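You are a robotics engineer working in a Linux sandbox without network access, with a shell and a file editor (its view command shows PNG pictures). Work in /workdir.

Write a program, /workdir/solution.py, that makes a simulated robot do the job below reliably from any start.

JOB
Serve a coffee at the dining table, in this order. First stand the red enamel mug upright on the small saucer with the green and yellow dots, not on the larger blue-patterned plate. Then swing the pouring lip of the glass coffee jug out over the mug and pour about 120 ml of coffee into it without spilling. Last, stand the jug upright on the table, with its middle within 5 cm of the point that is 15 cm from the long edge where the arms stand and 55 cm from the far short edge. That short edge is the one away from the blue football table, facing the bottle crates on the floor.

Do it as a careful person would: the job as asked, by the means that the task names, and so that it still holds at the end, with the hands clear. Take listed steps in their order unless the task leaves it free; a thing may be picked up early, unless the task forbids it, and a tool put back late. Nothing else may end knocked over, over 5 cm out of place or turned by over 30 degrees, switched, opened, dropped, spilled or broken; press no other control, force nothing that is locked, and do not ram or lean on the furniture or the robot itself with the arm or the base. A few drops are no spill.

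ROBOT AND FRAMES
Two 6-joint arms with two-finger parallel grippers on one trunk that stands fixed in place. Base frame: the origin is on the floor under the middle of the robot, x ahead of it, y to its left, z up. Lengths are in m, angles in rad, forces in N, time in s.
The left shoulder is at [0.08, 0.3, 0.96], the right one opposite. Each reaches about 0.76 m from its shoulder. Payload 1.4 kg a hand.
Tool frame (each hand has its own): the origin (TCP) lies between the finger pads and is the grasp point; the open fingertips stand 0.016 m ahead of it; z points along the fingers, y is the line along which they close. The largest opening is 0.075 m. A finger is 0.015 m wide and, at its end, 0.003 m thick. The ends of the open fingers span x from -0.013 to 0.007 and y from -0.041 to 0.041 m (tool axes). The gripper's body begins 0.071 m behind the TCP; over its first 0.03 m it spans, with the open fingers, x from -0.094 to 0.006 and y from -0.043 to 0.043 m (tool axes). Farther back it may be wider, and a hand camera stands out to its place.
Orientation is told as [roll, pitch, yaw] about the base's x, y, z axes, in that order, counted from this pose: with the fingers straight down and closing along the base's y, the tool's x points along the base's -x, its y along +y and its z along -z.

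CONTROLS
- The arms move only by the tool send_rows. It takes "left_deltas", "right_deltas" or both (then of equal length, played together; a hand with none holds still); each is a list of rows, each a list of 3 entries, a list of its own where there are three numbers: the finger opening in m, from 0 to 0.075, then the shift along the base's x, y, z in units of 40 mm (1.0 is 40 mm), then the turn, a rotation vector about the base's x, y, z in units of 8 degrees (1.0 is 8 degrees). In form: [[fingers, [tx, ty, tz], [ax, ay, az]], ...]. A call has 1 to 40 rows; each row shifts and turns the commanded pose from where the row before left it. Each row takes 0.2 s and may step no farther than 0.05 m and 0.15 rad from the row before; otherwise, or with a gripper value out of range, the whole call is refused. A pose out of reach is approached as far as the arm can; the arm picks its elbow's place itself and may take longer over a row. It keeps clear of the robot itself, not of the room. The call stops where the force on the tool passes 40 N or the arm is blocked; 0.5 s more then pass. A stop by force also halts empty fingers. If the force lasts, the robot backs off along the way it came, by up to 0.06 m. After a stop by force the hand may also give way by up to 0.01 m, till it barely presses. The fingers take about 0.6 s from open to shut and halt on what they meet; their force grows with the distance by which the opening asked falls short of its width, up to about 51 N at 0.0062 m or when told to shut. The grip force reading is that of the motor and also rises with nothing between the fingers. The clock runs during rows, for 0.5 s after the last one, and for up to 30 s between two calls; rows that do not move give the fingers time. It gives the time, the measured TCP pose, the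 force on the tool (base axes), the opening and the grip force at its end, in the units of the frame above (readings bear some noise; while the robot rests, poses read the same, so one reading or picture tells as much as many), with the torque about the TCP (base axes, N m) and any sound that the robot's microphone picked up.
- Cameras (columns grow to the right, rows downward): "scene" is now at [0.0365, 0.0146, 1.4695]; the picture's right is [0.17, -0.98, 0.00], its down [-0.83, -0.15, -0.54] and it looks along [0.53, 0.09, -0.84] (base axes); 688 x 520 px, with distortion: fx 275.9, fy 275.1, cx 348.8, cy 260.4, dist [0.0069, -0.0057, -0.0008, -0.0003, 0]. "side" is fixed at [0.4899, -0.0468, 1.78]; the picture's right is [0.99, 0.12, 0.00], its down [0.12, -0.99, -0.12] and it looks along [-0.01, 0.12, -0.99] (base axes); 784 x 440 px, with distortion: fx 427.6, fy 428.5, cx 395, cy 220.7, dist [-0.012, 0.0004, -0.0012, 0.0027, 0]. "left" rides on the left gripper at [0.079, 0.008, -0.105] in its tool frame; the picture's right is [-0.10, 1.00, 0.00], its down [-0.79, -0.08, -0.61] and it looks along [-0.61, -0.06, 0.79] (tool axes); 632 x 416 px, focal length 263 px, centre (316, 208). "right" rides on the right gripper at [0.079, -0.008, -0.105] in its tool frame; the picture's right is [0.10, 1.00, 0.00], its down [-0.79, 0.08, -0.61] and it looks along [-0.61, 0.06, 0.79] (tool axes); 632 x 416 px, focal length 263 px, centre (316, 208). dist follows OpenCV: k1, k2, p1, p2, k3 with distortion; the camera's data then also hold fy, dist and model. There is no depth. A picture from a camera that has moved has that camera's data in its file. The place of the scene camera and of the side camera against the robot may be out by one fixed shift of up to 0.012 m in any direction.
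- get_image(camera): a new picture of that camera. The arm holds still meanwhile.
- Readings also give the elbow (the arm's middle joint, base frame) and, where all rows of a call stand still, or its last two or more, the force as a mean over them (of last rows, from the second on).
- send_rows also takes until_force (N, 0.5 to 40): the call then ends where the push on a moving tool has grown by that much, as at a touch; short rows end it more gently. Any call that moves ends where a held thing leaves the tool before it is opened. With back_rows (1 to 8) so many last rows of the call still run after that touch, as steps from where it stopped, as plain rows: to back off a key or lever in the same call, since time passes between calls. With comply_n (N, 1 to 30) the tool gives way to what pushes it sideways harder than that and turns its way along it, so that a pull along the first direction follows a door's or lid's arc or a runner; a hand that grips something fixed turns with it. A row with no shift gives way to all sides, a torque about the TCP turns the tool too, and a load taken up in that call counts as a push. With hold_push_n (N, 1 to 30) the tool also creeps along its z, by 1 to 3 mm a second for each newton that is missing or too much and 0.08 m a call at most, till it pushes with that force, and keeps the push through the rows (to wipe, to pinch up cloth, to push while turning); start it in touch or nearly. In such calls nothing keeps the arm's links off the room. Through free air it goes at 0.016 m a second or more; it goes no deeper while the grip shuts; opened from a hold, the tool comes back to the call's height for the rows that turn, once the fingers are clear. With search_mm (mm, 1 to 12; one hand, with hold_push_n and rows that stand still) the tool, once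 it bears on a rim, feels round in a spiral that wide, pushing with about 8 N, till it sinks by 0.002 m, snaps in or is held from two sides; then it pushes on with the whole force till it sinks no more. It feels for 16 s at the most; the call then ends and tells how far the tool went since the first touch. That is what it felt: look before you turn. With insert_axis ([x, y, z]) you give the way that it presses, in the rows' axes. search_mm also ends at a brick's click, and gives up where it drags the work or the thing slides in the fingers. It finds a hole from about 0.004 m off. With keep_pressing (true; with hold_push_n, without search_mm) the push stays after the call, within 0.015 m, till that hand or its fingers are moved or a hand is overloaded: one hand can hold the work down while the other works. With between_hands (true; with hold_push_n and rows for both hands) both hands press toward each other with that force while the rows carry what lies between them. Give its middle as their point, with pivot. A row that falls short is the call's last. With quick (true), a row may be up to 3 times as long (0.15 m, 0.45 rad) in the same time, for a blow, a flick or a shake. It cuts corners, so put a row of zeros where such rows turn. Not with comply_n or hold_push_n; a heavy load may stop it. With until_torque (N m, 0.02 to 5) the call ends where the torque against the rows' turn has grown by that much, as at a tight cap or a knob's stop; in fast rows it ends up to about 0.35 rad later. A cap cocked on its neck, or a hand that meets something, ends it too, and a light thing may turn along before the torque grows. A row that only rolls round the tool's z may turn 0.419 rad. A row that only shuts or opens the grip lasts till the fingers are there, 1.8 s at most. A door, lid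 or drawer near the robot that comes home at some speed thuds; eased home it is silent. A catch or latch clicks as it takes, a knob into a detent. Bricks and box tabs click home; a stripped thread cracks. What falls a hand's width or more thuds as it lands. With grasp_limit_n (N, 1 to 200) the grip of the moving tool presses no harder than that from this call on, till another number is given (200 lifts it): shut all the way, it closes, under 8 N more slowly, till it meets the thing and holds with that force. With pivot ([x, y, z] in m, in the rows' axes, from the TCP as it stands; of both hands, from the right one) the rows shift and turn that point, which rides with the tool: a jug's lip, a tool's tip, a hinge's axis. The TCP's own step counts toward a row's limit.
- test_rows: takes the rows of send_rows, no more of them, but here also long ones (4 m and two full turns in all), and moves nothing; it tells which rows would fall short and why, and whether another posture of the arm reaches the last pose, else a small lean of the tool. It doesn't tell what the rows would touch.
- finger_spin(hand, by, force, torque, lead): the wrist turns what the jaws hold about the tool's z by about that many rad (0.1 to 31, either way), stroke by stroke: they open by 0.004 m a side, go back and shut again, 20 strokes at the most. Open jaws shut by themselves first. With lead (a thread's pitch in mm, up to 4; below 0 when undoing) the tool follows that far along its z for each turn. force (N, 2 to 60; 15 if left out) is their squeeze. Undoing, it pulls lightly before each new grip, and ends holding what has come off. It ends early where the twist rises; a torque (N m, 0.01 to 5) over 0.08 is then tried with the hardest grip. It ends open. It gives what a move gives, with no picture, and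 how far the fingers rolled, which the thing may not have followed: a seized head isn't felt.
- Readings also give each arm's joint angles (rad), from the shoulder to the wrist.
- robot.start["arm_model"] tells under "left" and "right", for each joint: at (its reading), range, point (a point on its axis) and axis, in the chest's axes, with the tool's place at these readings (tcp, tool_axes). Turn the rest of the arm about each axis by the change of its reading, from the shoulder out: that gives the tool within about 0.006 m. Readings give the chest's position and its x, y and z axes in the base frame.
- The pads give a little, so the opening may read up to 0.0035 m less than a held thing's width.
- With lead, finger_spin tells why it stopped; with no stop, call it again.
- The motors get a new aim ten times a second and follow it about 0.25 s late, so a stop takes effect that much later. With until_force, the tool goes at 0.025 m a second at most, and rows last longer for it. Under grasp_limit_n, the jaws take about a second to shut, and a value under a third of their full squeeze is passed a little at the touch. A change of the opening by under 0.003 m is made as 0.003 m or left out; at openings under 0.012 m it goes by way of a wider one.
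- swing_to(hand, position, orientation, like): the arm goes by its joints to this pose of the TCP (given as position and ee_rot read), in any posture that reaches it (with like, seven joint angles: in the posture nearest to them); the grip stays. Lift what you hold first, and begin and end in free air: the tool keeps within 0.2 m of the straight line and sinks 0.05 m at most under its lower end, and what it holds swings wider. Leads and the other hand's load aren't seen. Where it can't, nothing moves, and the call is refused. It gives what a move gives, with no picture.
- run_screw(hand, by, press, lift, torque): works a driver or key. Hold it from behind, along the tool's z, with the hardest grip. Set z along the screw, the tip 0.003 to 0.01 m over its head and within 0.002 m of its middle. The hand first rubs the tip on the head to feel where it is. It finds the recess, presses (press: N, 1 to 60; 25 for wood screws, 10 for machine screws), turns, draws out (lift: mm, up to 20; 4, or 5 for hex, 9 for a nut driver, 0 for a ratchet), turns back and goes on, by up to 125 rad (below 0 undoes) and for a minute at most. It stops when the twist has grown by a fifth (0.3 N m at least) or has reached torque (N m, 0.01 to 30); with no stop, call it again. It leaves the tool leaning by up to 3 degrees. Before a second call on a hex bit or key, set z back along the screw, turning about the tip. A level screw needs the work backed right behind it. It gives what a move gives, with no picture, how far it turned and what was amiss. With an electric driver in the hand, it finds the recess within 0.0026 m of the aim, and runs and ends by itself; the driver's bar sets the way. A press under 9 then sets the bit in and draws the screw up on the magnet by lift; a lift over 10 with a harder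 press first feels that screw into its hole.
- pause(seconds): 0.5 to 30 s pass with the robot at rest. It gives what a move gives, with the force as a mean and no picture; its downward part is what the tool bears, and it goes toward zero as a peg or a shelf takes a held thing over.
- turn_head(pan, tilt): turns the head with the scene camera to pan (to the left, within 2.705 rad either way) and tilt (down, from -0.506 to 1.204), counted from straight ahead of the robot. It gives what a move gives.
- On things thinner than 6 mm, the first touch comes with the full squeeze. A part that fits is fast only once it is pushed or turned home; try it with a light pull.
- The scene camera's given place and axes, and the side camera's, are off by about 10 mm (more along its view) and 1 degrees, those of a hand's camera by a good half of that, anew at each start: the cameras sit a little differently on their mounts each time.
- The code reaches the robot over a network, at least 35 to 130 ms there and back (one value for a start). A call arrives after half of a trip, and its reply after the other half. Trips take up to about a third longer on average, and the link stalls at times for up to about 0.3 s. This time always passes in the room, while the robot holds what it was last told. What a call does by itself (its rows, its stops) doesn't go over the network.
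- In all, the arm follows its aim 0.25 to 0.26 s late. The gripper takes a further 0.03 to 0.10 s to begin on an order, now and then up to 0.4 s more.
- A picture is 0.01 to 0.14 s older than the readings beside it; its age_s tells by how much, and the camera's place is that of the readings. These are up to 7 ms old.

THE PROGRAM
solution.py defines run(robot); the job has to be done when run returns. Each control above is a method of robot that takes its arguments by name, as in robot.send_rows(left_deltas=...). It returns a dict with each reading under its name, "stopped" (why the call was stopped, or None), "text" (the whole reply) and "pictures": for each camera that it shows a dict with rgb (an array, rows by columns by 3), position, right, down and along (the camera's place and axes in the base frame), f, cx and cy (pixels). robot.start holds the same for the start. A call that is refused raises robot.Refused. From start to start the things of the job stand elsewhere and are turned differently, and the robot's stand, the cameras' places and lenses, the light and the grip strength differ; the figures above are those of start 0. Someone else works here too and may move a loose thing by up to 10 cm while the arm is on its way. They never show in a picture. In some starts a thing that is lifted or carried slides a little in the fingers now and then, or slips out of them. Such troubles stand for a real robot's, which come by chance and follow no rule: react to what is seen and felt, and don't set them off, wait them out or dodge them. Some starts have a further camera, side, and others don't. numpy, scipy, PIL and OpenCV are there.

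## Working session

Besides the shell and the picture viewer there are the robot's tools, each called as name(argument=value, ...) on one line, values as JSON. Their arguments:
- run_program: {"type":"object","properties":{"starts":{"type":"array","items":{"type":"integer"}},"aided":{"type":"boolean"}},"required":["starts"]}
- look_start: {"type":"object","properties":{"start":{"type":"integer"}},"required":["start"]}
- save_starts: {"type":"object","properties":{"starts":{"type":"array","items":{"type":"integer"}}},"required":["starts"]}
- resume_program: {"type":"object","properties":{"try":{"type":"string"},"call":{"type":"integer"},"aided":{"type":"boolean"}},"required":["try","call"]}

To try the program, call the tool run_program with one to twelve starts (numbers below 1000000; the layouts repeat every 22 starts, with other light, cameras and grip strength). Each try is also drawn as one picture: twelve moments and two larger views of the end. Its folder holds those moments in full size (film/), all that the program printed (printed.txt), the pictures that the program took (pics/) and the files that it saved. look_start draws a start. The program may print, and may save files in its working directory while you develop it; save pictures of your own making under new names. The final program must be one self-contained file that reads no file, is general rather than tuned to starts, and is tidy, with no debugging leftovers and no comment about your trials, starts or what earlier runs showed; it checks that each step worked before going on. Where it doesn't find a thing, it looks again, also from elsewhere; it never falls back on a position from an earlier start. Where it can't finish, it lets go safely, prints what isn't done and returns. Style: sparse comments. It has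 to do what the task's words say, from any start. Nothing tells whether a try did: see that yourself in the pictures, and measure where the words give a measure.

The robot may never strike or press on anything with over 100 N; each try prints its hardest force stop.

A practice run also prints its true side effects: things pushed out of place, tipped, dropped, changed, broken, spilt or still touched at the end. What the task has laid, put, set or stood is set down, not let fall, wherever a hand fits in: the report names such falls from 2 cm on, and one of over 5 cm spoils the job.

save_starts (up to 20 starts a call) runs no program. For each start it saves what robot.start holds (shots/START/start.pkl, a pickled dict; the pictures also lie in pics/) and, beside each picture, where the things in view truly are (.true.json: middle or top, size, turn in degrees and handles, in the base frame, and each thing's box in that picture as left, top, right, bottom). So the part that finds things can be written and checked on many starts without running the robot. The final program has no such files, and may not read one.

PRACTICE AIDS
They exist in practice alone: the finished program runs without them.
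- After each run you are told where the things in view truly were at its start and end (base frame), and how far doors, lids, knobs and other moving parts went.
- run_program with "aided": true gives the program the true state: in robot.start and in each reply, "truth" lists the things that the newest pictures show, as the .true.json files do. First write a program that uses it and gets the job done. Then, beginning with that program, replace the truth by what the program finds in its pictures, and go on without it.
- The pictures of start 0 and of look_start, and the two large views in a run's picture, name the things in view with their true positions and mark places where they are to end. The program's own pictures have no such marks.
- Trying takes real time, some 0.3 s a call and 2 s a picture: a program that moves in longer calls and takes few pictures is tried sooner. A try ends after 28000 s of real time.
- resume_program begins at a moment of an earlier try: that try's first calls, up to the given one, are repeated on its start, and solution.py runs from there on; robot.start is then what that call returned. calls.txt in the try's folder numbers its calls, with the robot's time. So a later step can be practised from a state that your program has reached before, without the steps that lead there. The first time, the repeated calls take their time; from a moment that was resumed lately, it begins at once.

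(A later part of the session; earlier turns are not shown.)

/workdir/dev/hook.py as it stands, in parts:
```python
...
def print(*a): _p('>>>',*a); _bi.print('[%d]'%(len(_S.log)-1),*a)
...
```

```bash
cd /workdir && cat src/e_plan.py
```

```text
# ---------------------------------------------------------------- planning
# An ease is 1 well within reach and clear of everything, and below 0 where a pose cannot be had.

HEAD_POLE = np.array([[0, 0, z, 0.07] for z in np.arange(0.9, 1.6, 0.1)])
TRUNK_FRONT = 0.22
HOPELESS = 50
PROGRESS = np.linspace(0, 1, 11)
STAND_OFF, LIFT = 0.085, 0.016
READY_TILT, LEAN = rad(25), rad(14)
FULCRUM = np.array([-0.056, 0, ROD_Z - ROD])

# The opening to come with, the widths of a sound grip, the line in the tool frame that it may rock about, and its dips.
Hold = namedtuple("Hold", "opening widths hinge axis least_dip best_dip")
BY_RIM = Hold(0.04, (0.002, 0.012), 0 * Z, Y, rad(38), rad(53))
BY_HANDLE = Hold(0.03, (0.012, 0.0195), -0.024 * Z, turn(Y, rad(27)) @ X, rad(-1), rad(8))


def strain(ease):
    return 9 * (1 - np.clip(ease, -1, 1)) ** 3 + HOPELESS * (ease < 0)


class Room:
    """The space left by the table, the job's things, the arms, and all else on the table that is not wood.

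    What a view does not show is taken over from the room as it was before.
    """

    def __init__(self, rig, table, view, things, before):
        self.rig, self.table, self.things = rig, table, things
        self.corner = np.r_[-TABLE_HALF - 0.1, 0]
        cells = self.corner + 0.01 * np.moveaxis(np.indices((105, 165, 30)), 0, -1)
        top = table(cells[:, :, 0])
        for thing in things:
            for part in filter(None, (thing.body, thing.handle)):
                view.cover(thing.pose(part(thing.pose.inverse(view.pose.p))[:, 0]))
        stood = np.min([norm(top - thing.pose.p) for thing in things], 0) < 0.06
        self.unseen = ~view.shows(view.project(top)) & ~stood & (before.unseen if before else True)

        r, g, b = tones(view, table)
        foreign = np.float32(cv2.blur(np.hypot((g - 0.55 * r - 0.45 * b) / 0.08, (r - b) / 0.22), (3, 3)) > 1)
        foreign = cv2.morphologyEx(foreign, cv2.MORPH_OPEN, np.ones((3, 3)))
        solid = (probe(view, foreign, table(cells)) > 0.5) & (abs(cells) < [*TABLE_HALF - 0.03, 0.16]).all(-1)
        solid[..., 0] = binary_opening(solid[..., 0], np.ones((2, 2))) & (top[..., 0] > TRUNK_FRONT)
        bowls = binary_opening(solid[..., 7], np.ones((9, 9)))
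        solid[bowls, :8] = True
        self.solid = np.where(view.shows(view.project(table(cells))), solid, before.solid) if before else solid
        self.distances = 0.01 * distance_transform_edt(~np.logical_and.accumulate(self.solid, 2))

    def cells(self, points):
        return np.moveaxis(self.table.inverse(points) - self.corner, -1, 0) / 0.01

    def doubt(self, stands):
        """The cost of standing a thing where the table has not been seen."""
        feet = self.cells(stands.p[..., None, :] + ring(0.045, 0, 12))[:2]
        return 60 * map_coordinates(np.float32(self.unseen), feet, order=1, mode="nearest").mean(-1)

    def clearance(self, balls, skip=(), extra=HEAD_POLE):
        clutter = map_coordinates(self.distances, self.cells(balls[..., :3]), order=1, mode="nearest") - balls[..., 3]
        known = [thing.pose.place(thing.balls) for thing in self.things if thing not in skip]
        return np.minimum(clutter.min(-1), gap(balls, np.vstack([*known, extra])))

    def arm_clearance(self, arm, poses, skip=()):
        balls, other = arm_balls(arm.hand, poses), self.rig.other(arm)
        local = self.table.inverse(balls[..., :3])
        outside = np.concatenate([abs(local[..., :2]) - TABLE_HALF, local[..., 2:]], -1).clip(0)
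        robot = np.vstack([HEAD_POLE, arm_balls(other.hand, other.pose)])
        return np.minimum((norm(outside) - balls[..., 3]).min(-1), self.clearance(balls, skip, robot))

    def ease(self, arm, poses, skip=(), load=NO_LOAD):
        reach = slack(arm.hand, arm.own(poses), load)
        return np.minimum(reach / 0.2, self.arm_clearance(arm, poses, skip) / 0.03).clip(max=1) * arm.trust(poses)

    def elbow_room(self, thing, poses, skip=()):
        """How far a thing stays from all others and from the table's edges."""
        inside = (TABLE_HALF - abs(self.table.inverse(poses.p)[..., :2])).min(-1) - 0.04
        return np.minimum(self.clearance(poses.place(thing.balls), (thing, *skip)), inside)

    def squeeze(self, thing, routes, skip=()):
        """The cost of routes that pass nearer to something than they begin and end."""
        room = self.elbow_room(thing, routes, skip)
        wanted = np.minimum(np.minimum(room[..., :1], room[..., -1:]), 0.03)
        return 150 * (wanted - room).clip(0).max(-1)


def backed_off(grip, distance=STAND_OFF):
    """On the way to a grip, along the middle line of the wedge-shaped fingers."""
    return grip @ Pose([-min(0.36 * distance, 0.018), 0, -distance])


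def relief(arm, poses, pivot, axes):
    """The least turn about a pivot, round one of these axes, that keeps all the poses off the arm's limits."""
    twists = np.multiply.outer(rad(np.arange(-15, 16)), axes).reshape(-1, 3)
    reach = slack(arm.hand, poses.turned(turn(twists)[:, None], pivot), arm.load).min(1)
    return twists[np.argmax(reach.clip(max=0.06) - 0.05 * norm(twists))]


def relieved(arm, pose, pivot, axes):
    return pose.turned(turn(relief(arm, pose, pivot, axes)), pivot)


def free_way(room, arm, goal):
    """Poses along a swing of the joints, bent as little as keeps the arm clear."""
    first, last = (joints_for(arm.hand, pose)[0] for pose in (arm.aim, goal))
    t = np.linspace(0, 1, 21)[:, None]
    bends = np.stack(combinations((0, -0.25, -0.5, 0.25), (0, -0.12, -0.25, -0.5, -0.8), (0, -0.2, 0.3, 0.6),
                                  (0, 0.4), [0], [0]), 1)
    angles = first + t * (last - first) + sin(pi * t) * bends[:, None]
    poses = chain(arm.hand, angles)[0]
    clear = room.arm_clearance(arm, poses)
    gone = np.pad(norm(np.diff(poses.p, axis=1)).cumsum(1), ((0, 0), (1, 0)))
    wanted = np.minimum(np.minimum(clear[:, :1] + 0.3 * gone, clear[:, -1:] + 0.3 * (gone[:, -1:] - gone)), 0.05)
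    limits = np.minimum(angles - np.maximum(JOINT_LOW, [-3, -3, 0.35, -3, -3, -3]), JOINT_HIGH - angles).min(-1)
    cost = 100 * (wanted - clear).clip(0).max(1) + norm(bends) + HOPELESS * (limits[:, 1:-1].min(1) < 0)
    return [*poses[cost.argmin(), 1:-1], goal]


def routes_from(start, places, turns, bows):
    """Routes of a thing, each bowed out of the straight line. One that is askew is righted in their first half."""
    askew = turn_vector(between(Z, start.up))
    start = start.turned(turn(-askew), start(MIDDLE))
    line_to = start.p + PROGRESS[:, None] * (places - start.p)[..., None, :]
    routes = upright(line_to + sin(pi * PROGRESS)[:, None] * bows[:, None], start.yaw + np.outer(turns, PROGRESS))
    return routes.turned(turn(askew, soft(PROGRESS, 0.5, 0)), routes(MIDDLE))


def bowed_routes(room, thing, places, turns, costs, skip=()):
    """The cheapest routes of a thing to any of these places and turns."""
    i, bow = combinations(np.arange(len(turns)), (0, -0.04, -0.08, 0.04))
    routes = routes_from(thing.pose, (places + 0 * level(turns))[i], turns[i], along(room.table.R[:, 0], bow))
    costs = costs[i] + 8 * abs(bow) + room.squeeze(thing, routes + LIFT * Z, skip)
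    best = np.argsort(costs)[:24]
    return routes[best], costs[best]


Stroke = namedtuple("Stroke", "cost arm grip route whole")


def remoteness(thing, stands):
    """The cost of having to take a thing up by its rim at these poses."""
    rims = stands.p + thing.pinch[1] * Z
    reach = np.max([slack(hand, Pose(rims, pointing(bearing(hand, rims), rad(42)))) for hand in SIDE], 0)
    return 4 * soft(reach, 0.4, -0.2) ** 2 + 12 * soft(reach, 0, -0.2)


def awkwardness(hold, grips):
    dip = np.arcsin(-grips.up[..., 2])
    return 3 * (dip - hold.best_dip) ** 2 + 5 * (dip < hold.least_dip)


def rocked(room, arm, thing, hold, grip, route):
    """The grip, rocked about its hinge as far as the thing's route needs."""
    rocks = rad(np.arange(-10, 11, 2))
    grips, load = grip @ Pose().turned(turn(hold.axis, rocks), hold.hinge), Load(thing.weight, grip.inverse(MIDDLE))
    ease = np.min([room.ease(arm, pose @ grips, [thing], load) for pose in (thing.pose, *route)], 0)
    return grips[np.argmin(strain(ease) + awkwardness(hold, grips) + 6 * abs(rocks))]


def plan_stroke(room, thing, routes, costs):
    """The pinch on the rim that takes a thing farthest along one of its routes."""
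    side, dip, angle = combinations((-1, 1), rad([34, 42, 50, 58, 68]), rad(np.arange(0, 360, 10)))
    grips = Pose(thing.pinch[0] * level(angle + side * pi / 2) + thing.pinch[1] * Z,
                 turn(level(angle), side * thing.lean) @ pointing(angle, dip))
    short = 1.5 + 5 * (1 - PROGRESS) + room.doubt(routes) + remoteness(thing, routes)
    short += HOPELESS * ((room.elbow_room(thing, routes) < 0.015) | (routes.tilt > 0.1))
    short[:, 0], short[:, -1] = HOPELESS, 0
    strokes, awkward = [], awkwardness(BY_RIM, grips)
    for arm in room.rig.arms:
        tools = thing.pose @ grips
        first = np.min([room.ease(arm, tools, [thing]), room.ease(arm, backed_off(tools), [thing]),
                        gap(grips.place(HAND_BALLS), thing.balls[2:]) / 0.012], 0)
        fit = np.argsort(strain(first) + awkward)[:80]
        held = grips[fit][:, None]
        ease = room.ease(arm, (routes + LIFT * Z)[:, None] @ held, [thing], Load(thing.weight, held.inverse(MIDDLE)))
        ease = np.minimum(np.minimum.accumulate(ease, -1), first[fit, None])
        cost = (costs[:, None] + short)[:, None] + strain(ease) + awkward[fit, None]
        route, grip, end = np.unravel_index(cost.argmin(), cost.shape)
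        strokes.append(Stroke(cost.min(), arm, held[grip, 0], routes[route, :end + 1], PROGRESS[end] == 1))
    return min(strokes, key=lambda stroke: stroke.cost)


def plan_watch(room, arm, target, wanted, busy, blockers, lowest, facing=None):
    """A pose from which this hand's camera sees the wanted points, clear of the busy balls; and its cost."""
    yaw, elevation, distance, aside, roll = combinations(
        bearing(arm.hand, target) + rad(np.arange(-90, 91, 10)), lowest + rad([0, 6, 12]), (0.25, 0.3, 0.35, 0.41),
        (-0.45, 0, 0.45), rad([-75, -50, -25, 0, 25, 50, 75]))
    sight = Pose(target, pointing(yaw, elevation, roll)).back(distance)
    poses = sight @ Pose(R=turn(X, aside) @ turn(Y, rad(15))) @ Pose(-arm.mount.p)
    cost = 5 * (distance - 0.25) + 0.6 * abs(aside) + 0.3 * abs(roll) + (elevation - lowest)
    if facing is not None:
        cost += 4 * (abs(wrap(yaw - facing)) - rad(55)).clip(0) ** 2 + HOPELESS * (abs(wrap(yaw - facing)) > rad(95))
    cost += strain(np.minimum(slack(arm.hand, poses) / 0.15, room.clearance(arm_balls(arm.hand, poses)) / 0.04))
    keep = cost < cost.min() + 6
    poses, sight, cost = poses[keep], sight[keep], cost[keep]
    cost += strain((gap(arm_balls(arm.hand, poses), busy) - 0.055) / 0.07) + strain(arm.trust(poses))
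    cost += 10 * (1 - arm.lens.shows(arm.lens.project(poses.inverse[:, None](wanted))).mean(1))
    cost += 60 * (-gap(sight.place(np.outer(np.arange(0.03, 0.2, 0.03), [0, 0, 1, 0.15])), blockers)).clip(0)
    return poses[cost.argmin()], cost.min()


def handle_grip(hand, dip):
    """Fingers above and below the whole of the handle's top bar, from the side that faces the robot."""
    axes = turn(X, dip) @ pointing(-pi / 2, 0, -pi / 2) @ turn(Y, rad(-27))
    return as_right(hand, Pose([-0.0845, 0, ROD_Z], axes) @ Pose(-BY_HANDLE.hinge))


def tipped(angle):
    """The jug tipped forward over the lower finger."""
    return Pose().turned(turn(Y, angle), FULCRUM)


def pouring(rim, azimuth, tilt):
    """The jug's pose with its lip over the mug, as low as its belly allows."""
    height = np.interp(tilt, rad([25, 40, 48, 55, 65, 75]), [0.125, 0.078, 0.063, 0.055, 0.046, 0.041])
    return Pose(rim + along(Z, height) - 0.008 * level(azimuth), turn(Z, azimuth) @ turn(Y, tilt)) @ Pose(-JUG_LIP)


def tipping(tool, held, azimuth, now, tilts):
    """Tool poses that tip the jug about its lip, which sinks as the belly rises."""
    lip = (tool @ held.inverse)(JUG_LIP)
    drop = pouring(lip, azimuth, tilts)(JUG_LIP) - pouring(lip, azimuth, now)(JUG_LIP)
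    return tool.turned(turn(level(azimuth + pi / 2), tilts - now), lip) + drop


def pour_poses(rim, azimuth):
    """The jug's poses from its arrival to the steepest tilt."""
    jugs = pouring(rim, azimuth, np.r_[READY_TILT, READY_TILT, rad([43, 55, 68, 78])])
    return jugs @ tipped(np.r_[-READY_TILT - LEAN, np.zeros(5)])


def lowest_of_rim(jug):
    return jug(JUG_LIP * Z) + JUG_LIP[0] * unit(jug.up[2] * jug.up - Z)


def pour_costs(room, arm, jug, rim, grip, azimuths):
    """The arm stalls where it has to rest with too much sag, so that counts as well."""
    tools = pour_poses(rim, azimuths[:, None]) @ grip
    load = Load(jug.weight, grip.inverse(MIDDLE))
    sag = norm(braced(arm.hand, tools, load).p - tools.p)[:, :4].max(1)
    return strain(np.minimum(room.ease(arm, tools, [jug], load).min(1), (0.073 - sag) / 0.014))


def watch_pour(room, arm, jug, rim, grip, azimuth):
    jugs = pour_poses(rim, azimuth)
    hands = arm_balls(arm.hand, jugs @ grip)
    busy = np.concatenate([hands, jugs.place(jug.balls)], 1).reshape(-1, 4)
    mouths = [jug(ring(0.055, 0.1)) for jug in jugs[1:3]]
    wanted = np.vstack([rim + ring(0.05, 0, 12), jugs[2](ring(0.05, 0.02)), *mouths])
    return plan_watch(room, room.rig.other(arm), rim, wanted, busy, hands[2], rad(47), azimuth + pi)


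Pour = namedtuple("Pour", "cost arm grip azimuth")


def plan_pour(room, jug, rim):
    """Which hand pours, with which grip and toward where, so that the other can watch."""
    options = []
    for arm in room.rig.arms:
        azimuths = -SIDE[arm.hand] * rad(np.arange(0, 150, 3))
        for dip in rad([0, 8, 16]):
            grip = handle_grip(arm.hand, dip)
            costs = pour_costs(room, arm, jug, rim, grip, azimuths) + fetch_costs(room, arm, jug, grip, jug.pose)
            costs += 3.5 * (arm.hand == "left") - dip
            options += [Pour(cost, arm, grip, azimuth) for cost, azimuth in zip(costs, azimuths) if cost < HOPELESS]
    best = Pour(HOPELESS, None, None, None)
    for option in sorted(options, key=lambda option: option.cost)[:32]:
        if option.cost + 1 < best.cost:
            cost = option.cost + watch_pour(room, option.arm, jug, rim, option.grip, option.azimuth)[1]
            best = option._replace(cost=cost) if cost < best.cost else best
    if not best.arm:
        raise Trouble("neither hand can pour where the mug stands")
    return best


def leaned(grip, lean, dip):
    """The jug leaned back in the hand, with the fingers dipped to spare the wrist."""
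    return tipped(-lean).turned(turn(unit(np.cross(Z, grip.up)), dip), grip.p)


def stand_costs(room, arm, jug, grip, stands, lean=LEAN):
    """The cost of taking the jug up, or setting it down, by its handle at these poses."""
    tools, load = stands @ grip, Load(jug.weight, grip.inverse(MIDDLE))
    lifted = (stands + 0.03 * Z) @ leaned(grip, lean, rad(3)) @ grip
    return strain(np.min([room.ease(arm, backed_off(tools), [jug]), room.ease(arm, tools, [jug], load),
                          room.ease(arm, lifted, [jug], load)], 0))


def fetch_costs(room, arm, jug, grip, stands):
    """The cost of getting hold of the jug at these poses, by its handle or else by its rim."""
    return np.minimum(stand_costs(room, arm, jug, grip, stands), remoteness(jug, stands))


def free_stands(room, jug, place):
    """Poses for the jug at and around a place, and how cramped each one is."""
    x, y, yaw = combinations(np.arange(-4, 5) * 0.03, np.arange(-8, 9) * 0.04, rad(np.arange(-180, 180, 10)))
    stands = upright(place + np.c_[x, y, 0 * x] @ room.table.R.T, yaw)
    spare = room.elbow_room(jug, stands)
    return stands[spare > 0.005], 60 * (0.035 - spare[spare > 0.005]).clip(0)


def plan_carry(room, arm, jug, grip, stand, over, lean=LEAN):
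    """The jug's poses from just above its stand to over the mug, and their cost.

    It leans back on the way, so that it stays on the fingers and keeps its coffee should the grip give.
    """
    rise, bow, hop, dip = combinations((0.04, 0.08, 0.12), (0, -0.05, 0.05), (0, 0.04), rad([0, 3, 6, 9]))
    bows = along(room.table.R[:, 0], bow) + along(Z, hop)
    routes = routes_from(stand, over.p, wrap(over.yaw - stand.yaw) + 0 * bow, bows)[:, [0, *range(len(PROGRESS))]]
    heights = np.c_[0.03 + 0 * rise, np.outer(rise, 1 - PROGRESS)]
    routes = (routes + along(Z, heights)) @ leaned(grip, lean, dip)[:, None]
    ease = room.ease(arm, routes @ grip, [jug], Load(jug.weight, grip.inverse(MIDDLE))).min(1)
    cost = strain(ease) + room.squeeze(jug, routes[:, 1:]) + 6 * (rise + abs(bow) + hop) + 12 * dip
    return routes[cost.argmin()], cost.min()
```

```bash
cd /workdir && cat src/a_math.py; ls runs | tail -15; cat dev/hook.py; cat dev/rp.sh
```

```text
"""Serve a coffee: mug onto the saucer, 120 ml into the mug, jug to its place.

The arms' readings are degrees off, so every grasp is steered by outlines of the things,
fitted in the hand cameras. The amount is read from the coffee's level in the mug.
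"""
import re
from collections import namedtuple

import cv2
import numpy as np
from numpy import cos, pi, radians as rad, sin
from scipy.ndimage import binary_opening, distance_transform_edt, map_coordinates
from scipy.spatial.transform import Rotation

X, Y, Z = np.eye(3)
SIDE = {"left": 1, "right": -1}
OPEN = 0.075


class Trouble(Exception):
    """A step that cannot be finished."""


class Slip(Trouble):
    """A load has moved in the fingers, which says nothing against the arm's pose."""


# ---------------------------------------------------------------- geometry

def dot(a, b):
    return np.einsum("...i,...i->...", a, b)


def norm(v):
    return np.sqrt(dot(v, v))


def unit(v):
    return np.asarray(v, float) / np.maximum(norm(v), 1e-12)[..., None]


def along(axis, amount):
    return np.asarray(amount, float)[..., None] * axis


def turn(axis, angle=1.0):
    vector = along(np.asarray(axis), angle)
    return Rotation.from_rotvec(vector.reshape(-1, 3)).as_matrix().reshape(vector.shape + (3,))


def turn_vector(matrix):
    return Rotation.from_matrix(np.array(matrix)).as_rotvec()


def wrap(angle):
    return (angle + pi) % (2 * pi) - pi


def heading(v):
    return np.arctan2(v[..., 1], v[..., 0])


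def level(angle):
    return along(X, cos(angle)) + along(Y, sin(angle))


def between(a, b):
    """The shortest turn that takes direction a to direction b."""
    axis = np.cross(a, b)
    return turn(unit(axis), np.arctan2(norm(axis), a @ b))


def soft(value, low, high):
    return np.clip((value - low) / (high - low), 0, 1)


def combinations(*choices):
    return [grid.ravel() for grid in np.meshgrid(*choices, indexing="ij")]


class Pose:
    """A place with axes, or an array of them."""

    def __init__(self, p=(0, 0, 0), R=np.eye(3)):
        shape = np.broadcast_shapes(np.shape(p)[:-1], R.shape[:-2])
        self.p, self.R = np.zeros(shape + (3,)) + p, np.broadcast_to(R, shape + (3, 3))

    def __call__(self, points):
        return np.einsum("...ij,...j->...i", self.R, points) + self.p

    def __matmul__(self, other):
        return Pose(self(other.p), self.R @ other.R)

    def __add__(self, shift):
        return Pose(self.p + shift, self.R)

    def __getitem__(self, index):
        return Pose(self.p[index], self.R[index])

    @property
    def inverse(self):
        return Pose(R=self.R.swapaxes(-1, -2)) @ Pose(-self.p)

    @property
    def up(self):
        return self.R[..., 2]

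    @property
    def yaw(self):
        return heading(self.R[..., 0])

    @property
    def tilt(self):
        return np.arccos(np.clip(self.up[..., 2], -1, 1))

    def turned(self, matrix, about):
        return Pose(about, matrix) @ Pose(self.p - about, self.R)

    def back(self, distance):
        return self + along(self.up, -distance)

    def place(self, balls):
        """Balls (x, y, z, radius) that ride with the pose."""
        centres = balls[:, :3] @ self.R.swapaxes(-1, -2) + self.p[..., None, :]
        return np.concatenate([centres, np.broadcast_to(balls[:, 3:], centres.shape[:-1] + (1,))], -1)


def upright(p, yaw=0.0):
    return Pose(p, turn(Z, yaw))


def gap(these, those):
    """The least distance between two sets of balls."""
    apart = norm(these[..., :, None, :3] - those[..., None, :, :3])
    return (apart - these[..., :, None, 3] - those[..., None, :, 3]).min((-1, -2))


# ---------------------------------------------------------------- the arms' reach, bulk and sag

FINGERS_DOWN = np.diag([-1.0, 1.0, -1.0])
JOINT_LOW = np.array([-2.58, -1.53, 0.04, -1.53, 0.04, -2.05])
JOINT_HIGH = np.array([3.01, 2.05, 3.05, 1.53, 3.10, 2.05])
STIFFNESS = np.array([80, 80, 80, 13, 13, 13])
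SHOULDER = np.array([0.06, -0.3, 0.96])
UPPER_ARM, FOREARM, WRIST = 0.264, 0.2522, 0.074
HAND = np.array([0.044, 0, 0.1663])
HAND_BALLS = np.array([[0, 0, 0, 0.02], [-0.02, 0, -0.04, 0.035], [-0.044, 0, -0.085, 0.06],
                       [-0.044, 0, -0.13, 0.045], [0.04, 0, -0.11, 0.03], [0.079, 0, -0.105, 0.03]])
# Place along the links (0 shoulder, 1 elbow, 2 and 3 wrist joints) and radius.
ARM_BALLS = np.array([[3, 0.05], [2, 0.05], [1.67, 0.045], [1.33, 0.055], [1, 0.07], [0.65, 0.055], [0.3, 0.055]])

Load = namedtuple("Load", "weight middle")
NO_LOAD = Load(0.0, 0 * Z)


def pointing(yaw, dip, roll=0.0):
    """Tool axes with the fingers along a heading and dipped below the level."""
    return turn(Z, yaw) @ turn(Y, dip - pi / 2) @ FINGERS_DOWN @ turn(Z, roll)


def bearing(hand, p):
    return heading(p - SHOULDER * [1, -SIDE[hand], 1])


def as_right(hand, pose):
    """Mirrors a pose of the left arm into one of the right arm, and back."""
    mirror = np.array([1.0, -SIDE[hand], 1.0])
    return Pose(pose.p * mirror, pose.R * np.outer(mirror, mirror))


def joints_for(hand, pose):
    """The joint angles at a tool pose, and how much farther the arm could stretch."""
    pose = as_right(hand, pose)
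    wrist = pose(-HAND) - SHOULDER
    swing = heading(wrist)
    out, across = level(swing), level(swing + pi / 2)
    pitch = np.arctan2(dot(pose.up, out), pose.up[..., 2]) % (2 * pi)
    bend = -np.arcsin(np.clip(dot(pose.up, across), -1, 1))
    hinge = along(out, cos(pitch)) - along(Z, sin(pitch))
    roll = np.arctan2(-dot(pose.R[..., 1], hinge), dot(pose.R[..., 0], hinge))
    r, h = dot(wrist, out) - 0.02 - WRIST * sin(pitch), wrist[..., 2] - WRIST * cos(pitch)
    span = np.hypot(r, h)
    elbow = np.arccos(np.clip((span ** 2 - UPPER_ARM ** 2 - FOREARM ** 2) / (2 * UPPER_ARM * FOREARM), -1, 1))
    lift = np.arctan2(r, h) - np.arctan2(FOREARM * sin(elbow), UPPER_ARM + FOREARM * cos(elbow))
    angles = [swing, lift, elbow + 0.24, pitch - lift - elbow - 0.24, bend + pi / 2, roll]
    return np.stack(angles, -1), UPPER_ARM + FOREARM - span


def chain(hand, angles):
    """The tool's pose at these joint angles, with a point and the axis of each joint."""
    swing, lift, elbow, wrist, bend, roll = np.moveaxis(angles, -1, 0)
    out, across = level(swing), level(swing + pi / 2)
    points = [SHOULDER + 0 * out, SHOULDER + 0.02 * out]
    for length, pitch in ((UPPER_ARM, lift), (FOREARM, lift + elbow - 0.24), (WRIST, lift + elbow + wrist)):
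        points.append(points[-1] + length * (along(out, sin(pitch)) + along(Z, cos(pitch))))
    flange = turn(Z, swing) @ turn(Y, pitch)
    tool = Pose(points[-1], flange @ turn(X, bend - pi / 2) @ turn(Z, roll)) @ Pose(HAND)
    axes, mirror = [Z + 0 * out, across, across, across, flange[..., 0], tool.up], [1, -SIDE[hand], 1]
    return as_right(hand, tool), np.stack(points + points[-1:], -2) * mirror, np.stack(axes, -2) * mirror


def arm_balls(hand, pose):
    points = chain(hand, joints_for(hand, pose)[0])[1][..., 1:5, :]
    centres = (1 - abs(ARM_BALLS[:, :1] - np.arange(4))).clip(0) @ points
    radii = np.broadcast_to(ARM_BALLS[:, 1:], centres.shape[:-1] + (1,))
    return np.concatenate([pose.place(HAND_BALLS), np.concatenate([centres, radii], -1)], -2)


def braced(hand, pose, load):
    """The pose to command so that the soft joints come to rest at `pose` under a load."""
    if not load.weight:
        return pose
    angles = joints_for(hand, pose)[0]
    tool, points, axes = chain(hand, angles)
    levers = np.cross(axes, tool(load.middle)[..., None, :] - points)[..., 2]
    return chain(hand, angles - SIDE[hand] * load.weight * levers / STIFFNESS)[0] @ tool.inverse @ pose


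def slack(hand, pose, load=NO_LOAD):
    """How far the arm stays from its joint limits and its full stretch; below 0 is out of reach."""
    angles, spare = joints_for(hand, pose)
    least = np.minimum(np.minimum(angles - JOINT_LOW, JOINT_HIGH - angles).min(-1), 6 * spare)
    return np.minimum(least, slack(hand, braced(hand, pose, load))) if load.weight else least
102_start149
103_start149
104_start160
105_start216
105_start217
105_start218
105_start219
105_start220
105_start221
105_start222
105_start223
105_start224
105_start225
105_start226
105_start227

import pickle as _pk, time as _time, traceback as _tb, sys as _sys, builtins as _bi
np.set_printoptions(precision=3,suppress=True,linewidth=200)
class Spy:
    def __init__(s,robot):
        s._r=robot; s.start=robot.start; s.Refused=robot.Refused; s.log=[('start',dict(robot.start))]; s.T={}; s.t=0; s._note(robot.start)
    def _note(s,r):
        s.t=r.get('time',s.t)
        for t in r.get('truth',[]) or []: s.T[t['name']]=t
    def __getattr__(s,n):
        f=getattr(s._r,n)
        def g(**k):
            r=f(**k); d=dict(r); d['args']=k; s.log.append(('pic' if n=='get_image' else n,d)); s._note(r)
            odd=[(key[:5],str(r[key])[:110]) for key in r if ('reach' in key or 'sound' in key or key=='stopped') and r[key]]
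            if odd: _p('!!',odd)
            return r
        return g
_S=None; _L=[]; _POUR=[]
def _p(*a): _L.append(' '.join(map(str,('[%d %.0fs]'%(len(_S.log)-1,_S.t),*a))))
def print(*a): _p('>>>',*a); _bi.print('[%d]'%(len(_S.log)-1),*a)
def _D(x): return int(round(np.degrees(x)))
def _PS(p): return '(%.3f %.3f %.3f y%d t%d)'%(*p.p,_D(p.yaw),_D(p.tilt))
def _mm(v): return np.round(np.asarray(v)*1000).astype(int)
def _wrap(cls,name,after=None,before=None):
    f=getattr(cls,name) if cls else globals()[name]
    def g(*a,**k):
        if before: before(*a,**k)
        r=f(*a,**k)
        if after: after(r,*a,**k)
        return r
    setattr(cls,name,g) if cls else globals().__setitem__(name,g)
_Q=[0]; _SEEN={}; _J=[None]
_wrap(None,'fit_near',lambda r,*a,**k:_Q.__setitem__(0,r.quality))
_wrap(None,'best_of',lambda r,*a,**k:_Q.__setitem__(0,r.quality))
_wrap(None,'fit_mount',lambda r,h,p:_p('mount',h,'q%.2f'%r.quality))
_wrap(None,'find_table',lambda r,v:_p('table',_PS(r.pose),'q%.2f'%r.quality))
_wrap(Job,'survey',lambda r,j:(_J.__setitem__(0,j),_p('survey',*[t.name+_PS(t.pose) for t in j.things],'goal',j.table(JUG_GOAL)[:2],'depth %.1f'%(1e3*j.depths[-1]))))
def _true(n):
    t=_S.T[n]
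    if n=='coffee jug': return Pose(t['centre'],turn(Z,rad(t['yaw']+90))@turn(Y,rad(t['tilt'])))@Pose([0.0275,0,-0.0525])
    return upright([*t['centre'][:2],t['foot_top_z'][0]],rad(t['yaw']))@Pose([-0.0185*(n=='enamel mug'),0,0])
_see=see
def see(v,t,o,g,w,*x):
    try: r=_see(v,t,o,g,w,*x)
    except Trouble: _p('  see FAIL',t.name,'q%.2f'%_Q[0]); raise
    _SEEN[t.name]=r
    if t.name=='jug' and o is jug_mouth:
        x='true %s tilt %s'%(_mm(_true('coffee jug')(JUG_LIP)-_true('enamel mug')(MUG_TOP*Z)),_S.T['coffee jug']['tilt']) if 'coffee jug' in _S.T else ''
        _p('  lip q%.2f'%_Q[0],_mm(lowest_of_rim(r)-_J[0].mug.pose(MUG_TOP*Z)),'tilt %.1f'%np.degrees(r.tilt),'guess %.1f'%np.degrees(g.tilt),x)
    else: _p('  see',t.name,'q%.2f'%_Q[0],_mm(r.p-g.p),'y%d'%_D(wrap(r.yaw-g.yaw)),'t%.1f'%np.degrees(r.tilt),*([_mm(_SEEN['mug'].p-r(SEAT))] if t.name=='saucer' else []))
    return r
_wrap(Job,'take',lambda r,j,a,t,h,g,*x:_p('took',t.name,a.hand,'w',a.width,'off',_mm(r.p-g.p),np.round(np.degrees(turn_vector(r.R@g.R.T))),'offset',_mm(a.offset)))
_wrap(None,'rocked',lambda r,room,a,t,h,g,route:(lambda x:x and _p('rocked',x))(_D(np.arcsin(-r.up[2])-np.arcsin(-g.up[2]))))
_wrap(Job,'shift',None,lambda j,t,s,*x:_p('shift',t.name,s.arm.hand,'cost %.1f'%s.cost,'dip',_D(np.arcsin(-s.grip.up[2])),'head',_D(heading((t.pose@s.grip).up)),'->',_PS(s.route[-1]),s.whole))
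_wrap(Job,'carry',lambda r,j,a,*x,**k:_p('carried',a.hand,'w',a.width,'err',_mm(a.pose.p-a.aim.p),np.round(np.degrees(step(a.aim,a.pose)[1])),'gap',_mm(norm(a.pose.p-a.command.p)),'F',j.rig.state[a.hand+'_contact_force']))
_wrap(None,'plan_pour',lambda r,*a:_p('plan',r.arm.hand,'cost %.1f'%r.cost,'az',_D(r.azimuth),'dip',_D(np.arcsin(-r.grip.up[2]))))
_wrap(None,'coffee_in_mug',lambda r,*a:_p('  ml %.1f'%r))
def _dose(j,a,poses):
    f=_sys._getframe(2).f_locals; h,az,rest,amount=f['held'],f['azimuth'],f['tilt'],f['extra']*ML_PER_RAD
    _POUR.append(round(j.poured))
    _p('dose',np.round(amount),'had %.1f'%j.poured,'onset %.1f'%np.degrees(j.onset),'rest %.1f'%np.degrees(rest),'felt %.1f'%np.degrees((a.common(a.pose)@h.inverse).tilt),'seen %.1f'%np.degrees(_SEEN['jug'].tilt),'true',_S.T.get('coffee jug',{}).get('tilt'),'w',a.width,'gap',_mm(norm(a.pose.p-a.command.p)),'az',_D(az),'slack %.2f'%slack(a.hand,poses,a.load).min())
_wrap(Job,'dose',None,_dose)
_run=run
def run(robot):
    global _S
    _S=Spy(robot); t0=_time.process_time()
    try: _run(_S)
    except Exception: _tb.print_exc(file=_sys.stdout)
    finally:
        _pk.dump(_S.log,open('log.pkl','wb')); print('END cpu %.0f'%(_time.process_time()-t0),'ml',_POUR,_J[0] and round(_J[0].poured)); open('trace.txt','w').write('\n'.join(_L)+'\n')
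_wrap(Arm,'regain_track',None,lambda a:(a.adrift or norm(a.pose.p-a.aim.p)>0.007) and _p('REGAIN',a.hand,a.adrift,_mm(a.pose.p-a.aim.p),np.round(np.degrees(step(a.aim,a.pose)[1]))))
cd /workdir; printf '%s %s\n%s\n' "$1" "$2" "$4" > dev/replay.txt; ./mk dev/hook.py dev/replay.py $3
```

```bash
cd /workdir && ls runs/105_start222 && cat runs/105_start222/printed.txt && sed -n 55,95p runs/105_start222/calls.txt | cut -c1-260; cat dev/replay.py; python dev/level.py 105
```

```text
calls.txt
film
film.png
pics
printed.txt
solution.py
the right arm stopped: stopped in row 6 (right hand): the arm was blocked; the commanded pose is now the measured one
the right arm fell short with its load
the right arm fell short with its load
the load has slipped in the right hand
the jug is not to be seen on the table
the jug is not to be seen on the table
the jug is not to be seen on the table
the jug is not to be seen on the table
the jug is not to be seen on the table
the jug is not to be seen on the table
the jug is not to be seen on the table
the jug is not to be seen on the table
the jug is not to be seen on the table
Not done: the coffee is not poured
Not done: the jug is not in its place
55 91.5 s send_rows
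56 93.0 s send_rows
57 95.2 s send_rows
58 98.8 s send_rows
59 98.9 s get_image
60 107.1 s send_rows
61 107.1 s get_image
62 110.0 s send_rows
63 110.9 s send_rows
64 111.0 s get_image
65 112.9 s send_rows
66 113.9 s send_rows
67 114.8 s send_rows
68 114.9 s get_image
69 116.2 s send_rows
70 116.3 s get_image
71 118.3 s send_rows
72 118.3 s get_image
73 125.2 s send_rows
74 131.3 s send_rows
75 133.9 s send_rows
76 136.3 s send_rows
77 142.3 s send_rows
78 145.5 s send_rows
79 146.6 s send_rows
80 148.1 s send_rows
81 149.5 s send_rows
82 154.2 s send_rows
83 154.2 s get_image
84 157.6 s turn_head
85 157.6 s get_image
86 159.5 s turn_head
87 159.6 s get_image
88 161.7 s turn_head
89 161.8 s get_image
90 164.0 s turn_head
91 164.0 s get_image
92 165.9 s send_rows
93 167.4 s turn_head
94 167.5 s get_image
95 170.5 s turn_head

class Replay:
    def __init__(s,robot,run,n):
        s._r=robot; s._log=_pk.load(open('/workdir/'+run+'/log.pkl','rb')); s._n=n; s._i=0; s.start=s._log[0][1]; s.Refused=robot.Refused
    def __getattr__(s,name):
        def g(**k):
            s._i+=1
            if s._i>s._n: return getattr(s._r,name)(**k)
            kind,d=s._log[s._i]
            assert kind==('pic' if name=='get_image' else name),(s._i,kind,name)
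            if name=='send_rows':
                for key in k:
                    a,b=[np.array([[r[0],*r[1],*r[2]] for r in x[key]]) for x in (k,d['args'])]
                    if a.shape!=b.shape or abs(a-b).max()>0.02: _bi.print('replay differs at',s._i)
            return {x:y for x,y in d.items() if x!='args'}
        return g
_ARGS=open('/workdir/dev/replay.txt').read().split('\n')
_run2=run
def run(robot):
    r,n=_ARGS[0].split(); _run2(Replay(robot,r,int(n)))
105_start216 111_left.png q 0.74 ml 120
105_start217 094_left.png q 0.68 ml 113
105_start218 153_left.png q 0.73 ml 121
105_start219 112_left.png q 0.72 ml 122
105_start220 079_left.png q 0.75 ml 119
105_start221 135_left.png q 0.69 ml 118
105_start222 no pour
105_start223 168_left.png q 0.77 ml 120
105_start224 113_right.png q 0.71 ml 125
105_start225 158_right.png q 0.72 ml 128
105_start226 140_left.png q 0.71 ml 116
105_start227 113_left.png q 0.71 ml 115
```

```bash
cd /workdir && ./mk dev/hook.py && cat runs/105_start221/printed.txt && cat runs/105_start221/calls.txt | head -60 | tr '\n' ';'
```

```text
the saucer has been moved
1 0.1 s get_image;2 1.3 s send_rows;3 1.3 s get_image;4 4.1 s send_rows;5 4.2 s get_image;6 4.6 s get_image;7 5.8 s send_rows;8 5.9 s get_image;9 8.7 s send_rows;10 8.7 s get_image;11 10.5 s turn_head;12 10.6 s get_image;13 11.3 s get_image;14 17.2 s send_rows;15 17.2 s get_image;16 20.2 s send_rows;17 21.1 s send_rows;18 21.2 s get_image;19 23.2 s send_rows;20 23.2 s get_image;21 24.6 s send_rows;22 25.5 s send_rows;23 26.5 s send_rows;24 26.6 s get_image;25 28.5 s send_rows;26 28.6 s get_image;27 34.6 s send_rows;28 39.4 s send_rows;29 39.4 s get_image;30 46.9 s send_rows;31 48.4 s send_rows;32 50.6 s send_rows;33 53.9 s send_rows;34 58.5 s send_rows;35 58.5 s get_image;36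 65.6 s send_rows;37 65.7 s get_image;38 68.2 s send_rows;39 69.2 s send_rows;40 70.2 s send_rows;41 70.2 s get_image;42 72.0 s send_rows;43 73.0 s send_rows;44 73.0 s get_image;45 74.6 s send_rows;46 74.7 s get_image;47 76.7 s send_rows;48 76.8 s get_image;49 82.9 s send_rows;50 86.8 s send_rows;51 86.8 s get_image;52 90.5 s send_rows;53 91.5 s send_rows;54 92.4 s send_rows;55 92.5 s get_image;56 93.9 s send_rows;57 95.1 s send_rows;58 96.7 s send_rows;59 98.9 s send_rows;60 103.7 s send_rows;
```

run_program(starts=[222,221], aided=true)

```text
start 222: the program ran to its end; ended at 188 s after 100 calls; force stops 0; side effects: none; picture: runs/106_start222/film.png
truly, at the start (base frame, m): enamel mug middle [0.516, 0.253, 0.799], turned -177.0 degrees; painted saucer middle [0.576, -0.089, 0.772], turned -133.0 degrees; coffee jug middle [0.666, -0.274, 0.812], turned -89.0 degrees; dining table top [0.85, -0.15, 0.76], turned 0.0 degrees; four-six domino middle [0.573, -0.525, 0.765], turned 146.0 degrees; blue-rimmed glass middle [0.675, 0.47, 0.818], turned 10.0 degrees; six-six domino middle [0.652, -0.514, 0.765], turned -169.0 degrees; blank-one domino middle [0.578, -0.606, 0.765], turned -111.0 degrees; one-three domino middle [0.66, -0.598, 0.765], turned 95.0 degrees
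truly, at the end (base frame, m): enamel mug middle [0.558, -0.093, 0.807], turned 180.0 degrees; painted saucer middle [0.576, -0.089, 0.772], turned -133.0 degrees; coffee jug middle [0.586, -0.328, 0.812], turned 25.0 degrees; dining table top [0.85, -0.15, 0.76], turned 0.0 degrees; four-six domino middle [0.573, -0.525, 0.765], turned 146.0 degrees; blank-one domino middle [0.578, -0.606, 0.765], turned -111.0 degrees
[100] END cpu 31 ml [0, 74] 119

start 221: the program ran to its end; ended at 249 s after 137 calls; force stops 0; side effects: none; picture: runs/106_start221/film.png
truly, at the start (base frame, m): enamel mug middle [0.534, 0.272, 0.799], turned 64.0 degrees; painted saucer middle [0.551, 0.085, 0.772], turned -96.0 degrees; coffee jug middle [0.558, -0.121, 0.812], turned -1.0 degrees; dining table top [0.9, -0.05, 0.76], turned 0.0 degrees; four-six domino middle [0.623, -0.425, 0.765], turned 146.0 degrees; blank-one domino middle [0.628, -0.506, 0.765], turned -111.0 degrees; six-six domino middle [0.702, -0.414, 0.765], turned -169.0 degrees; one-three domino middle [0.71, -0.498, 0.765], turned 95.0 degrees; one-two domino middle [0.636, -0.586, 0.765], turned 72.0 degrees; green chilli sauce bottle middle [0.781, 0.28, 0.837], turned -90.0 degrees; blank-two domino middle [0.785, -0.418, 0.765], turned 143.0 degrees; blue-rimmed glass middle [0.725, 0.57, 0.818], turned 10.0 degrees; two-five domino middle [0.713, -0.583, 0.765], turned 116.0 degrees; two-six domino middle [0.625, -0.668, 0.765], turned 58.0 degrees
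truly, at the end (base frame, m): enamel mug middle [0.562, 0.078, 0.807], turned -1.0 degrees; painted saucer middle [0.551, 0.085, 0.772], turned -96.0 degrees; coffee jug middle [0.628, -0.226, 0.812], turned 23.0 degrees; dining table top [0.9, -0.05, 0.76], turned 0.0 degrees
[56] the right arm stopped: stopped in row 13 (right hand): the held thing left the tool; the commanded pose is now the measured one
[137] END cpu 41 ml [0, 73] 120
```

```bash
cd /workdir && cat runs/106_start222/trace.txt | cut -c1-220; cat > solution.py <<'E'
def run(robot):
    s=robot.start
    for k in s:
        if k not in ('pictures','arm_model','text'): print(k,s[k])
    for c in ('right','left','scene'):
        r=robot.get_image(camera=c)
    for t in r.get('truth',[]):
        if 'jug' in t['name']: print(t)
E
```

```text
[5 4s] mount left q0.93
[10 9s] mount right q0.93
[12 10s] table (0.867 -0.140 0.760 y0 t0) q0.43
[13 10s] survey mug(0.551 0.265 0.760 y-174 t0) saucer(0.591 -0.079 0.760 y0 t0) jug(0.706 -0.263 0.760 y0 t0) goal [ 0.596 -0.308] depth 39.4
[13 10s] shift mug left cost 0.1 dip 42 head -16 -> (0.591 -0.079 0.768 y-174 t0) True
[15 17s]   see mug q0.71 [-18  -9   5] y-7 t1.9
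[19 22s]   see mug q0.54 [0 1 0] y1 t1.9
[22 24s]   see mug q0.47 [-1  0 -1] y-2 t1.7
[26 28s]   see mug q0.44 [1 0 1] y-1 t5.3
[28 30s]   see mug q0.53 [-3  1  1] y-3 t4.0
[28 30s] took mug left w 0.0075 off [-2  4 -1] [-2. -2.  4.] offset [-21  -7   6]
[29 38s] carried left w 0.0075 err [ 3  1 10] [-0. -1. -0.] gap 8 F [-4.9, 4.7, -2.2]
[31 42s]   see mug q0.69 [11 -2  1] y1 t6.5
[31 42s]   see saucer q0.67 [ -6 -20  16] y0 t3.2 [ 1 11 49]
[34 47s]   see mug q0.65 [ 0 -1  2] y0 t1.9
[34 47s]   see saucer q0.76 [ 0  0 -1] y0 t3.4 [ 0 -1 11]
[41 63s] survey mug(0.596 -0.083 0.768 y180 t0) saucer(0.589 -0.078 0.760 y0 t0) jug(0.706 -0.263 0.760 y0 t0) goal [ 0.596 -0.308] depth 39.4
[41 63s] plan right cost 7.5 az 54 dip 7
[41 63s] shift jug right cost 2.0 dip 41 head -1 -> (0.645 -0.382 0.760 y10 t0) True
[43 71s]   see jug q0.57 [-5 -7 20] y0 t4.1
[47 76s]   see jug q0.52 [-2 -2 -1] y0 t3.8
[51 80s]   see jug q0.58 [-3  0  0] y2 t4.4
[54 82s]   see jug q0.63 [ 2 -1 -1] y-2 t4.7
[56 84s]   see jug q0.52 [-4 -4  1] y6 t6.4
[56 84s] took jug right w 0.0064 off [4 6 1] [ 1.  1. -3.] offset [-13 -14  18]
[59 94s] carried right w 0.0383 err [ 3  0 -4] [-0.  0. -0.] gap 5 F [5.0, -1.1, -1.6]
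[61 98s] survey mug(0.596 -0.083 0.768 y180 t0) saucer(0.589 -0.078 0.760 y0 t0) jug(0.636 -0.378 0.760 y21 t0) goal [ 0.596 -0.308] depth 39.4
[61 98s] plan right cost 7.1 az 54 dip 7
[63 106s]   see jug q0.54 [-22  -7  18] y-3 t6.6
[63 106s] rocked 2
[67 110s]   see jug q0.64 [ 1 -3  5] y1 t7.3
[70 113s]   see jug q0.60 [-1  1  1] y1 t8.5
[73 116s]   see jug q0.52 [ 0 -1  1] y0 t9.0
[75 118s]   see jug q0.50 [-1 -1  0] y2 t9.3
[75 118s] took jug right w 0.0148 off [ 4  2 -1] [ 2. -1. -1.] offset [-24 -10  25]
[76 124s] carried right w 0.0148 err [ 3 -1  6] [ 1. -2. -0.] gap 61 F [0.1, -0.7, -9.4]
[79 134s]   see mug q0.82 [-12 -17   9] y2 t2.5
[79 134s]   ml 0.0
[79 134s]   see saucer q0.70 [ 3  9 10] y0 t0.8 [-14 -26  -1]
[79 134s]   lip q0.52 [  1 -21 132] tilt 21.1 guess 23.1 true [ -1 -15 131] tilt 24
[81 139s]   see mug q0.80 [-11 -15  10] y-3 t2.5
[81 139s]   ml 0.0
[81 139s]   lip q0.64 [-11 -10  75] tilt 44.9 guess 46.6 true [-12  -7  75] tilt 47
[83 142s]   see mug q0.79 [-11 -15  10] y-3 t2.6
[83 142s]   ml 0.0
[83 142s]   lip q0.65 [-7 -9 63] tilt 46.5 guess 48.3 true [-11  -6  62] tilt 49
[83 142s] dose 75.0 had 0.0 onset 60.2 rest 48.9 felt 48.3 seen 46.5 true 49 w 0.0148 gap 38 az 54 slack 0.28
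[85 147s]   see mug q0.76 [-11 -16  10] y-3 t2.3
[85 147s]   ml 76.2
[85 147s]   lip q0.65 [-3 -1 63] tilt 45.9 guess 48.6 true [-5  1 61] tilt 49
[87 150s]   see mug q0.75 [-11 -17   8] y0 t2.5
[87 150s]   ml 74.5
[87 150s]   lip q0.62 [-6 -6 64] tilt 49.7 guess 54.0 true [-10  -8  59] tilt 54
[89 152s]   see mug q0.75 [-11 -17   8] y0 t2.4
[89 152s]   ml 74.5
[89 152s]   lip q0.66 [-5 -6 64] tilt 50.0 guess 53.5 true [-9 -7 60] tilt 54
[91 154s]   see mug q0.75 [-11 -16   9] y2 t2.6
[91 154s]   ml 73.7
[91 154s]   lip q0.63 [-2 -6 58] tilt 50.1 guess 53.3 true [-6 -6 54] tilt 54
[91 154s] dose 46.0 had 73.7 onset 67.3 rest 55.3 felt 53.3 seen 50.1 true 54 w 0.0148 gap 24 az 54 slack 0.25
[93 159s]   see mug q0.73 [-11 -16   9] y0 t2.4
[93 159s]   ml 118.9
[98 182s] carried right w 0.0467 err [ 3  0 -5] [ 0.  1. -0.] gap 5 F [4.0, 0.2, -3.6]
[100 188s] survey mug(0.596 -0.083 0.768 y-180 t0) saucer(0.590 -0.078 0.760 y0 t0) jug(0.587 -0.291 0.760 y116 t0) goal [ 0.596 -0.308] depth 26.6
[100 188s] >>> END cpu 31 ml [0, 74] 119
```

resume_program(try="105_start222", call=77, aided=true)

```text
start 222: the program ran to its end; ended at 143 s after 3 calls; force stops 0; side effects: coffee maker jug is still touched; picture: runs/107_start222/film.png
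truly, at the start (base frame, m): enamel mug middle [0.516, 0.253, 0.799], turned -177.0 degrees; painted saucer middle [0.576, -0.089, 0.772], turned -133.0 degrees; coffee jug middle [0.666, -0.274, 0.812], turned -89.0 degrees; dining table top [0.85, -0.15, 0.76], turned 0.0 degrees; four-six domino middle [0.573, -0.525, 0.765], turned 146.0 degrees; blue-rimmed glass middle [0.675, 0.47, 0.818], turned 10.0 degrees; six-six domino middle [0.652, -0.514, 0.765], turned -169.0 degrees; blank-one domino middle [0.578, -0.606, 0.765], turned -111.0 degrees; one-three domino middle [0.66, -0.598, 0.765], turned 95.0 degrees
truly, at the end (base frame, m): enamel mug middle [0.559, -0.095, 0.807], turned -178.0 degrees; painted saucer middle [0.576, -0.089, 0.772], turned -133.0 degrees; coffee jug middle [0.574, -0.153, 1.022], turned -43.0 degrees; dining table top [0.85, -0.15, 0.76], turned 0.0 degrees; four-six domino middle [0.573, -0.525, 0.765], turned 146.0 degrees; six-six domino middle [0.652, -0.514, 0.765], turned -169.0 degrees
stopped None
time 142.3
left_position [0.2109, 0.476, 0.9731]
left_ee_rot [-0.002, -0.098, 0.845]
left_contact_force [2.8, 2.4, 1.1]
left_ft_torque [-0.01, 0.0, -0.01]
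left_width 0.0748
left_gripper_force 0.0
left_joint angles [-0.862, -0.075, 0.0, 1.913, 1.208, 1.567, -0.016]
left_elbow [0.0599, 0.3001, 1.223]
right_position [0.5252, -0.206, 1.0655]
right_ee_rot [-1.761, -0.618, 1.505]
right_contact_force [-3.2, -2.4, -3.7]
right_ft_torque [-0.44, 0.3, 0.06]
right_width 0.02
right_gripper_force 59.6
right_joint angles [0.478, 0.236, 0.0, 2.292, -1.152, 2.217, -1.063]
right_elbow [0.132, -0.262, 1.2169]
left joints allow a turn about the tool's z of [2.094, -2.094]
chest position [0.0001, -0.0001, 0.9599]
chest axes [[1.0, 0.0, -0.0001], [0.0, 1.0, 0.0], [0.0001, 0.0, 1.0]]
head pan, tilt [-0.002, 0.852]
stops so far 1
truth [{'name': 'enamel mug', 'centre': [0.559, -0.095, 0.807], 'size': [0.115, 0.078, 0.078], 'yaw': -178.0, 'tilt': 0, 'foot_top_z': [0.768, 0.846]}, {'name': 'painted saucer', 'centre': [0.576, -0.089, 0.772], 'size': [0.16, 0.152, 0.024], 'yaw': -133.0, 'tilt': 0, 'foot_top_z': [0.76, 0.784]}, {'name': 'coffee jug', 'centre': [0.574, -0.153, 1.022], 'size': [0.118, 0.173, 0.105], 'yaw': -43.0, 'tilt': 14, 'foot_top_z': [0.946, 1.098]}, {'name': 'dining table', 'top': [0.85, -0.15, 0.76], 'size': [0.76, 1.36], 'yaw': 0.0}, {'name': 'four-six domino', 'centre': [0.573, -0.525, 0.765], 'size': [0.048, 0.024, 0.01], 'yaw': 146.0, 'tilt': 0, 'foot_top_z': [0.76, 0.77]}, {'name': 'six-six domino', 'centre': [0.652, -0.514, 0.765], 'size': [0.048, 0.024, 0.01], 'yaw': -169.0, 'tilt': 0, 'foot_top_z': [0.76, 0.77]}]
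{'name': 'coffee jug', 'centre': [0.574, -0.153, 1.022], 'size': [0.118, 0.173, 0.105], 'yaw': -43.0, 'tilt': 14, 'foot_top_z': [0.946, 1.098]}
```

```bash
cd /workdir && cat > solution.py <<'E'
def show(r):
    print(r['time'],r['right_position'],r['right_ee_rot'],r['right_joint angles'],r['right_width'],r['right_contact_force'],r['stopped'],[ (k,r[k]) for k in r if 'reach' in k])
    for t in r.get('truth',[]):
        if 'jug' in t['name']: print('   ',t['centre'],t['tilt'],t['foot_top_z'])
def run(robot):
    s=robot.start
    print(s['text'][:600])
    show(s)
    show(robot.pause(seconds=0.5))
    show(robot.pause(seconds=1.0))
    show(robot.send_rows(right_deltas=[[0,[0,0,0],[0,0,0]]]*2))
    show(robot.send_rows(right_deltas=[[0,[0,0,0.25],[0,0,0]]]*2))
    robot.get_image(camera='right'); r=robot.get_image(camera='scene'); show({**s,**r})
E
```

```text
(no output)
```

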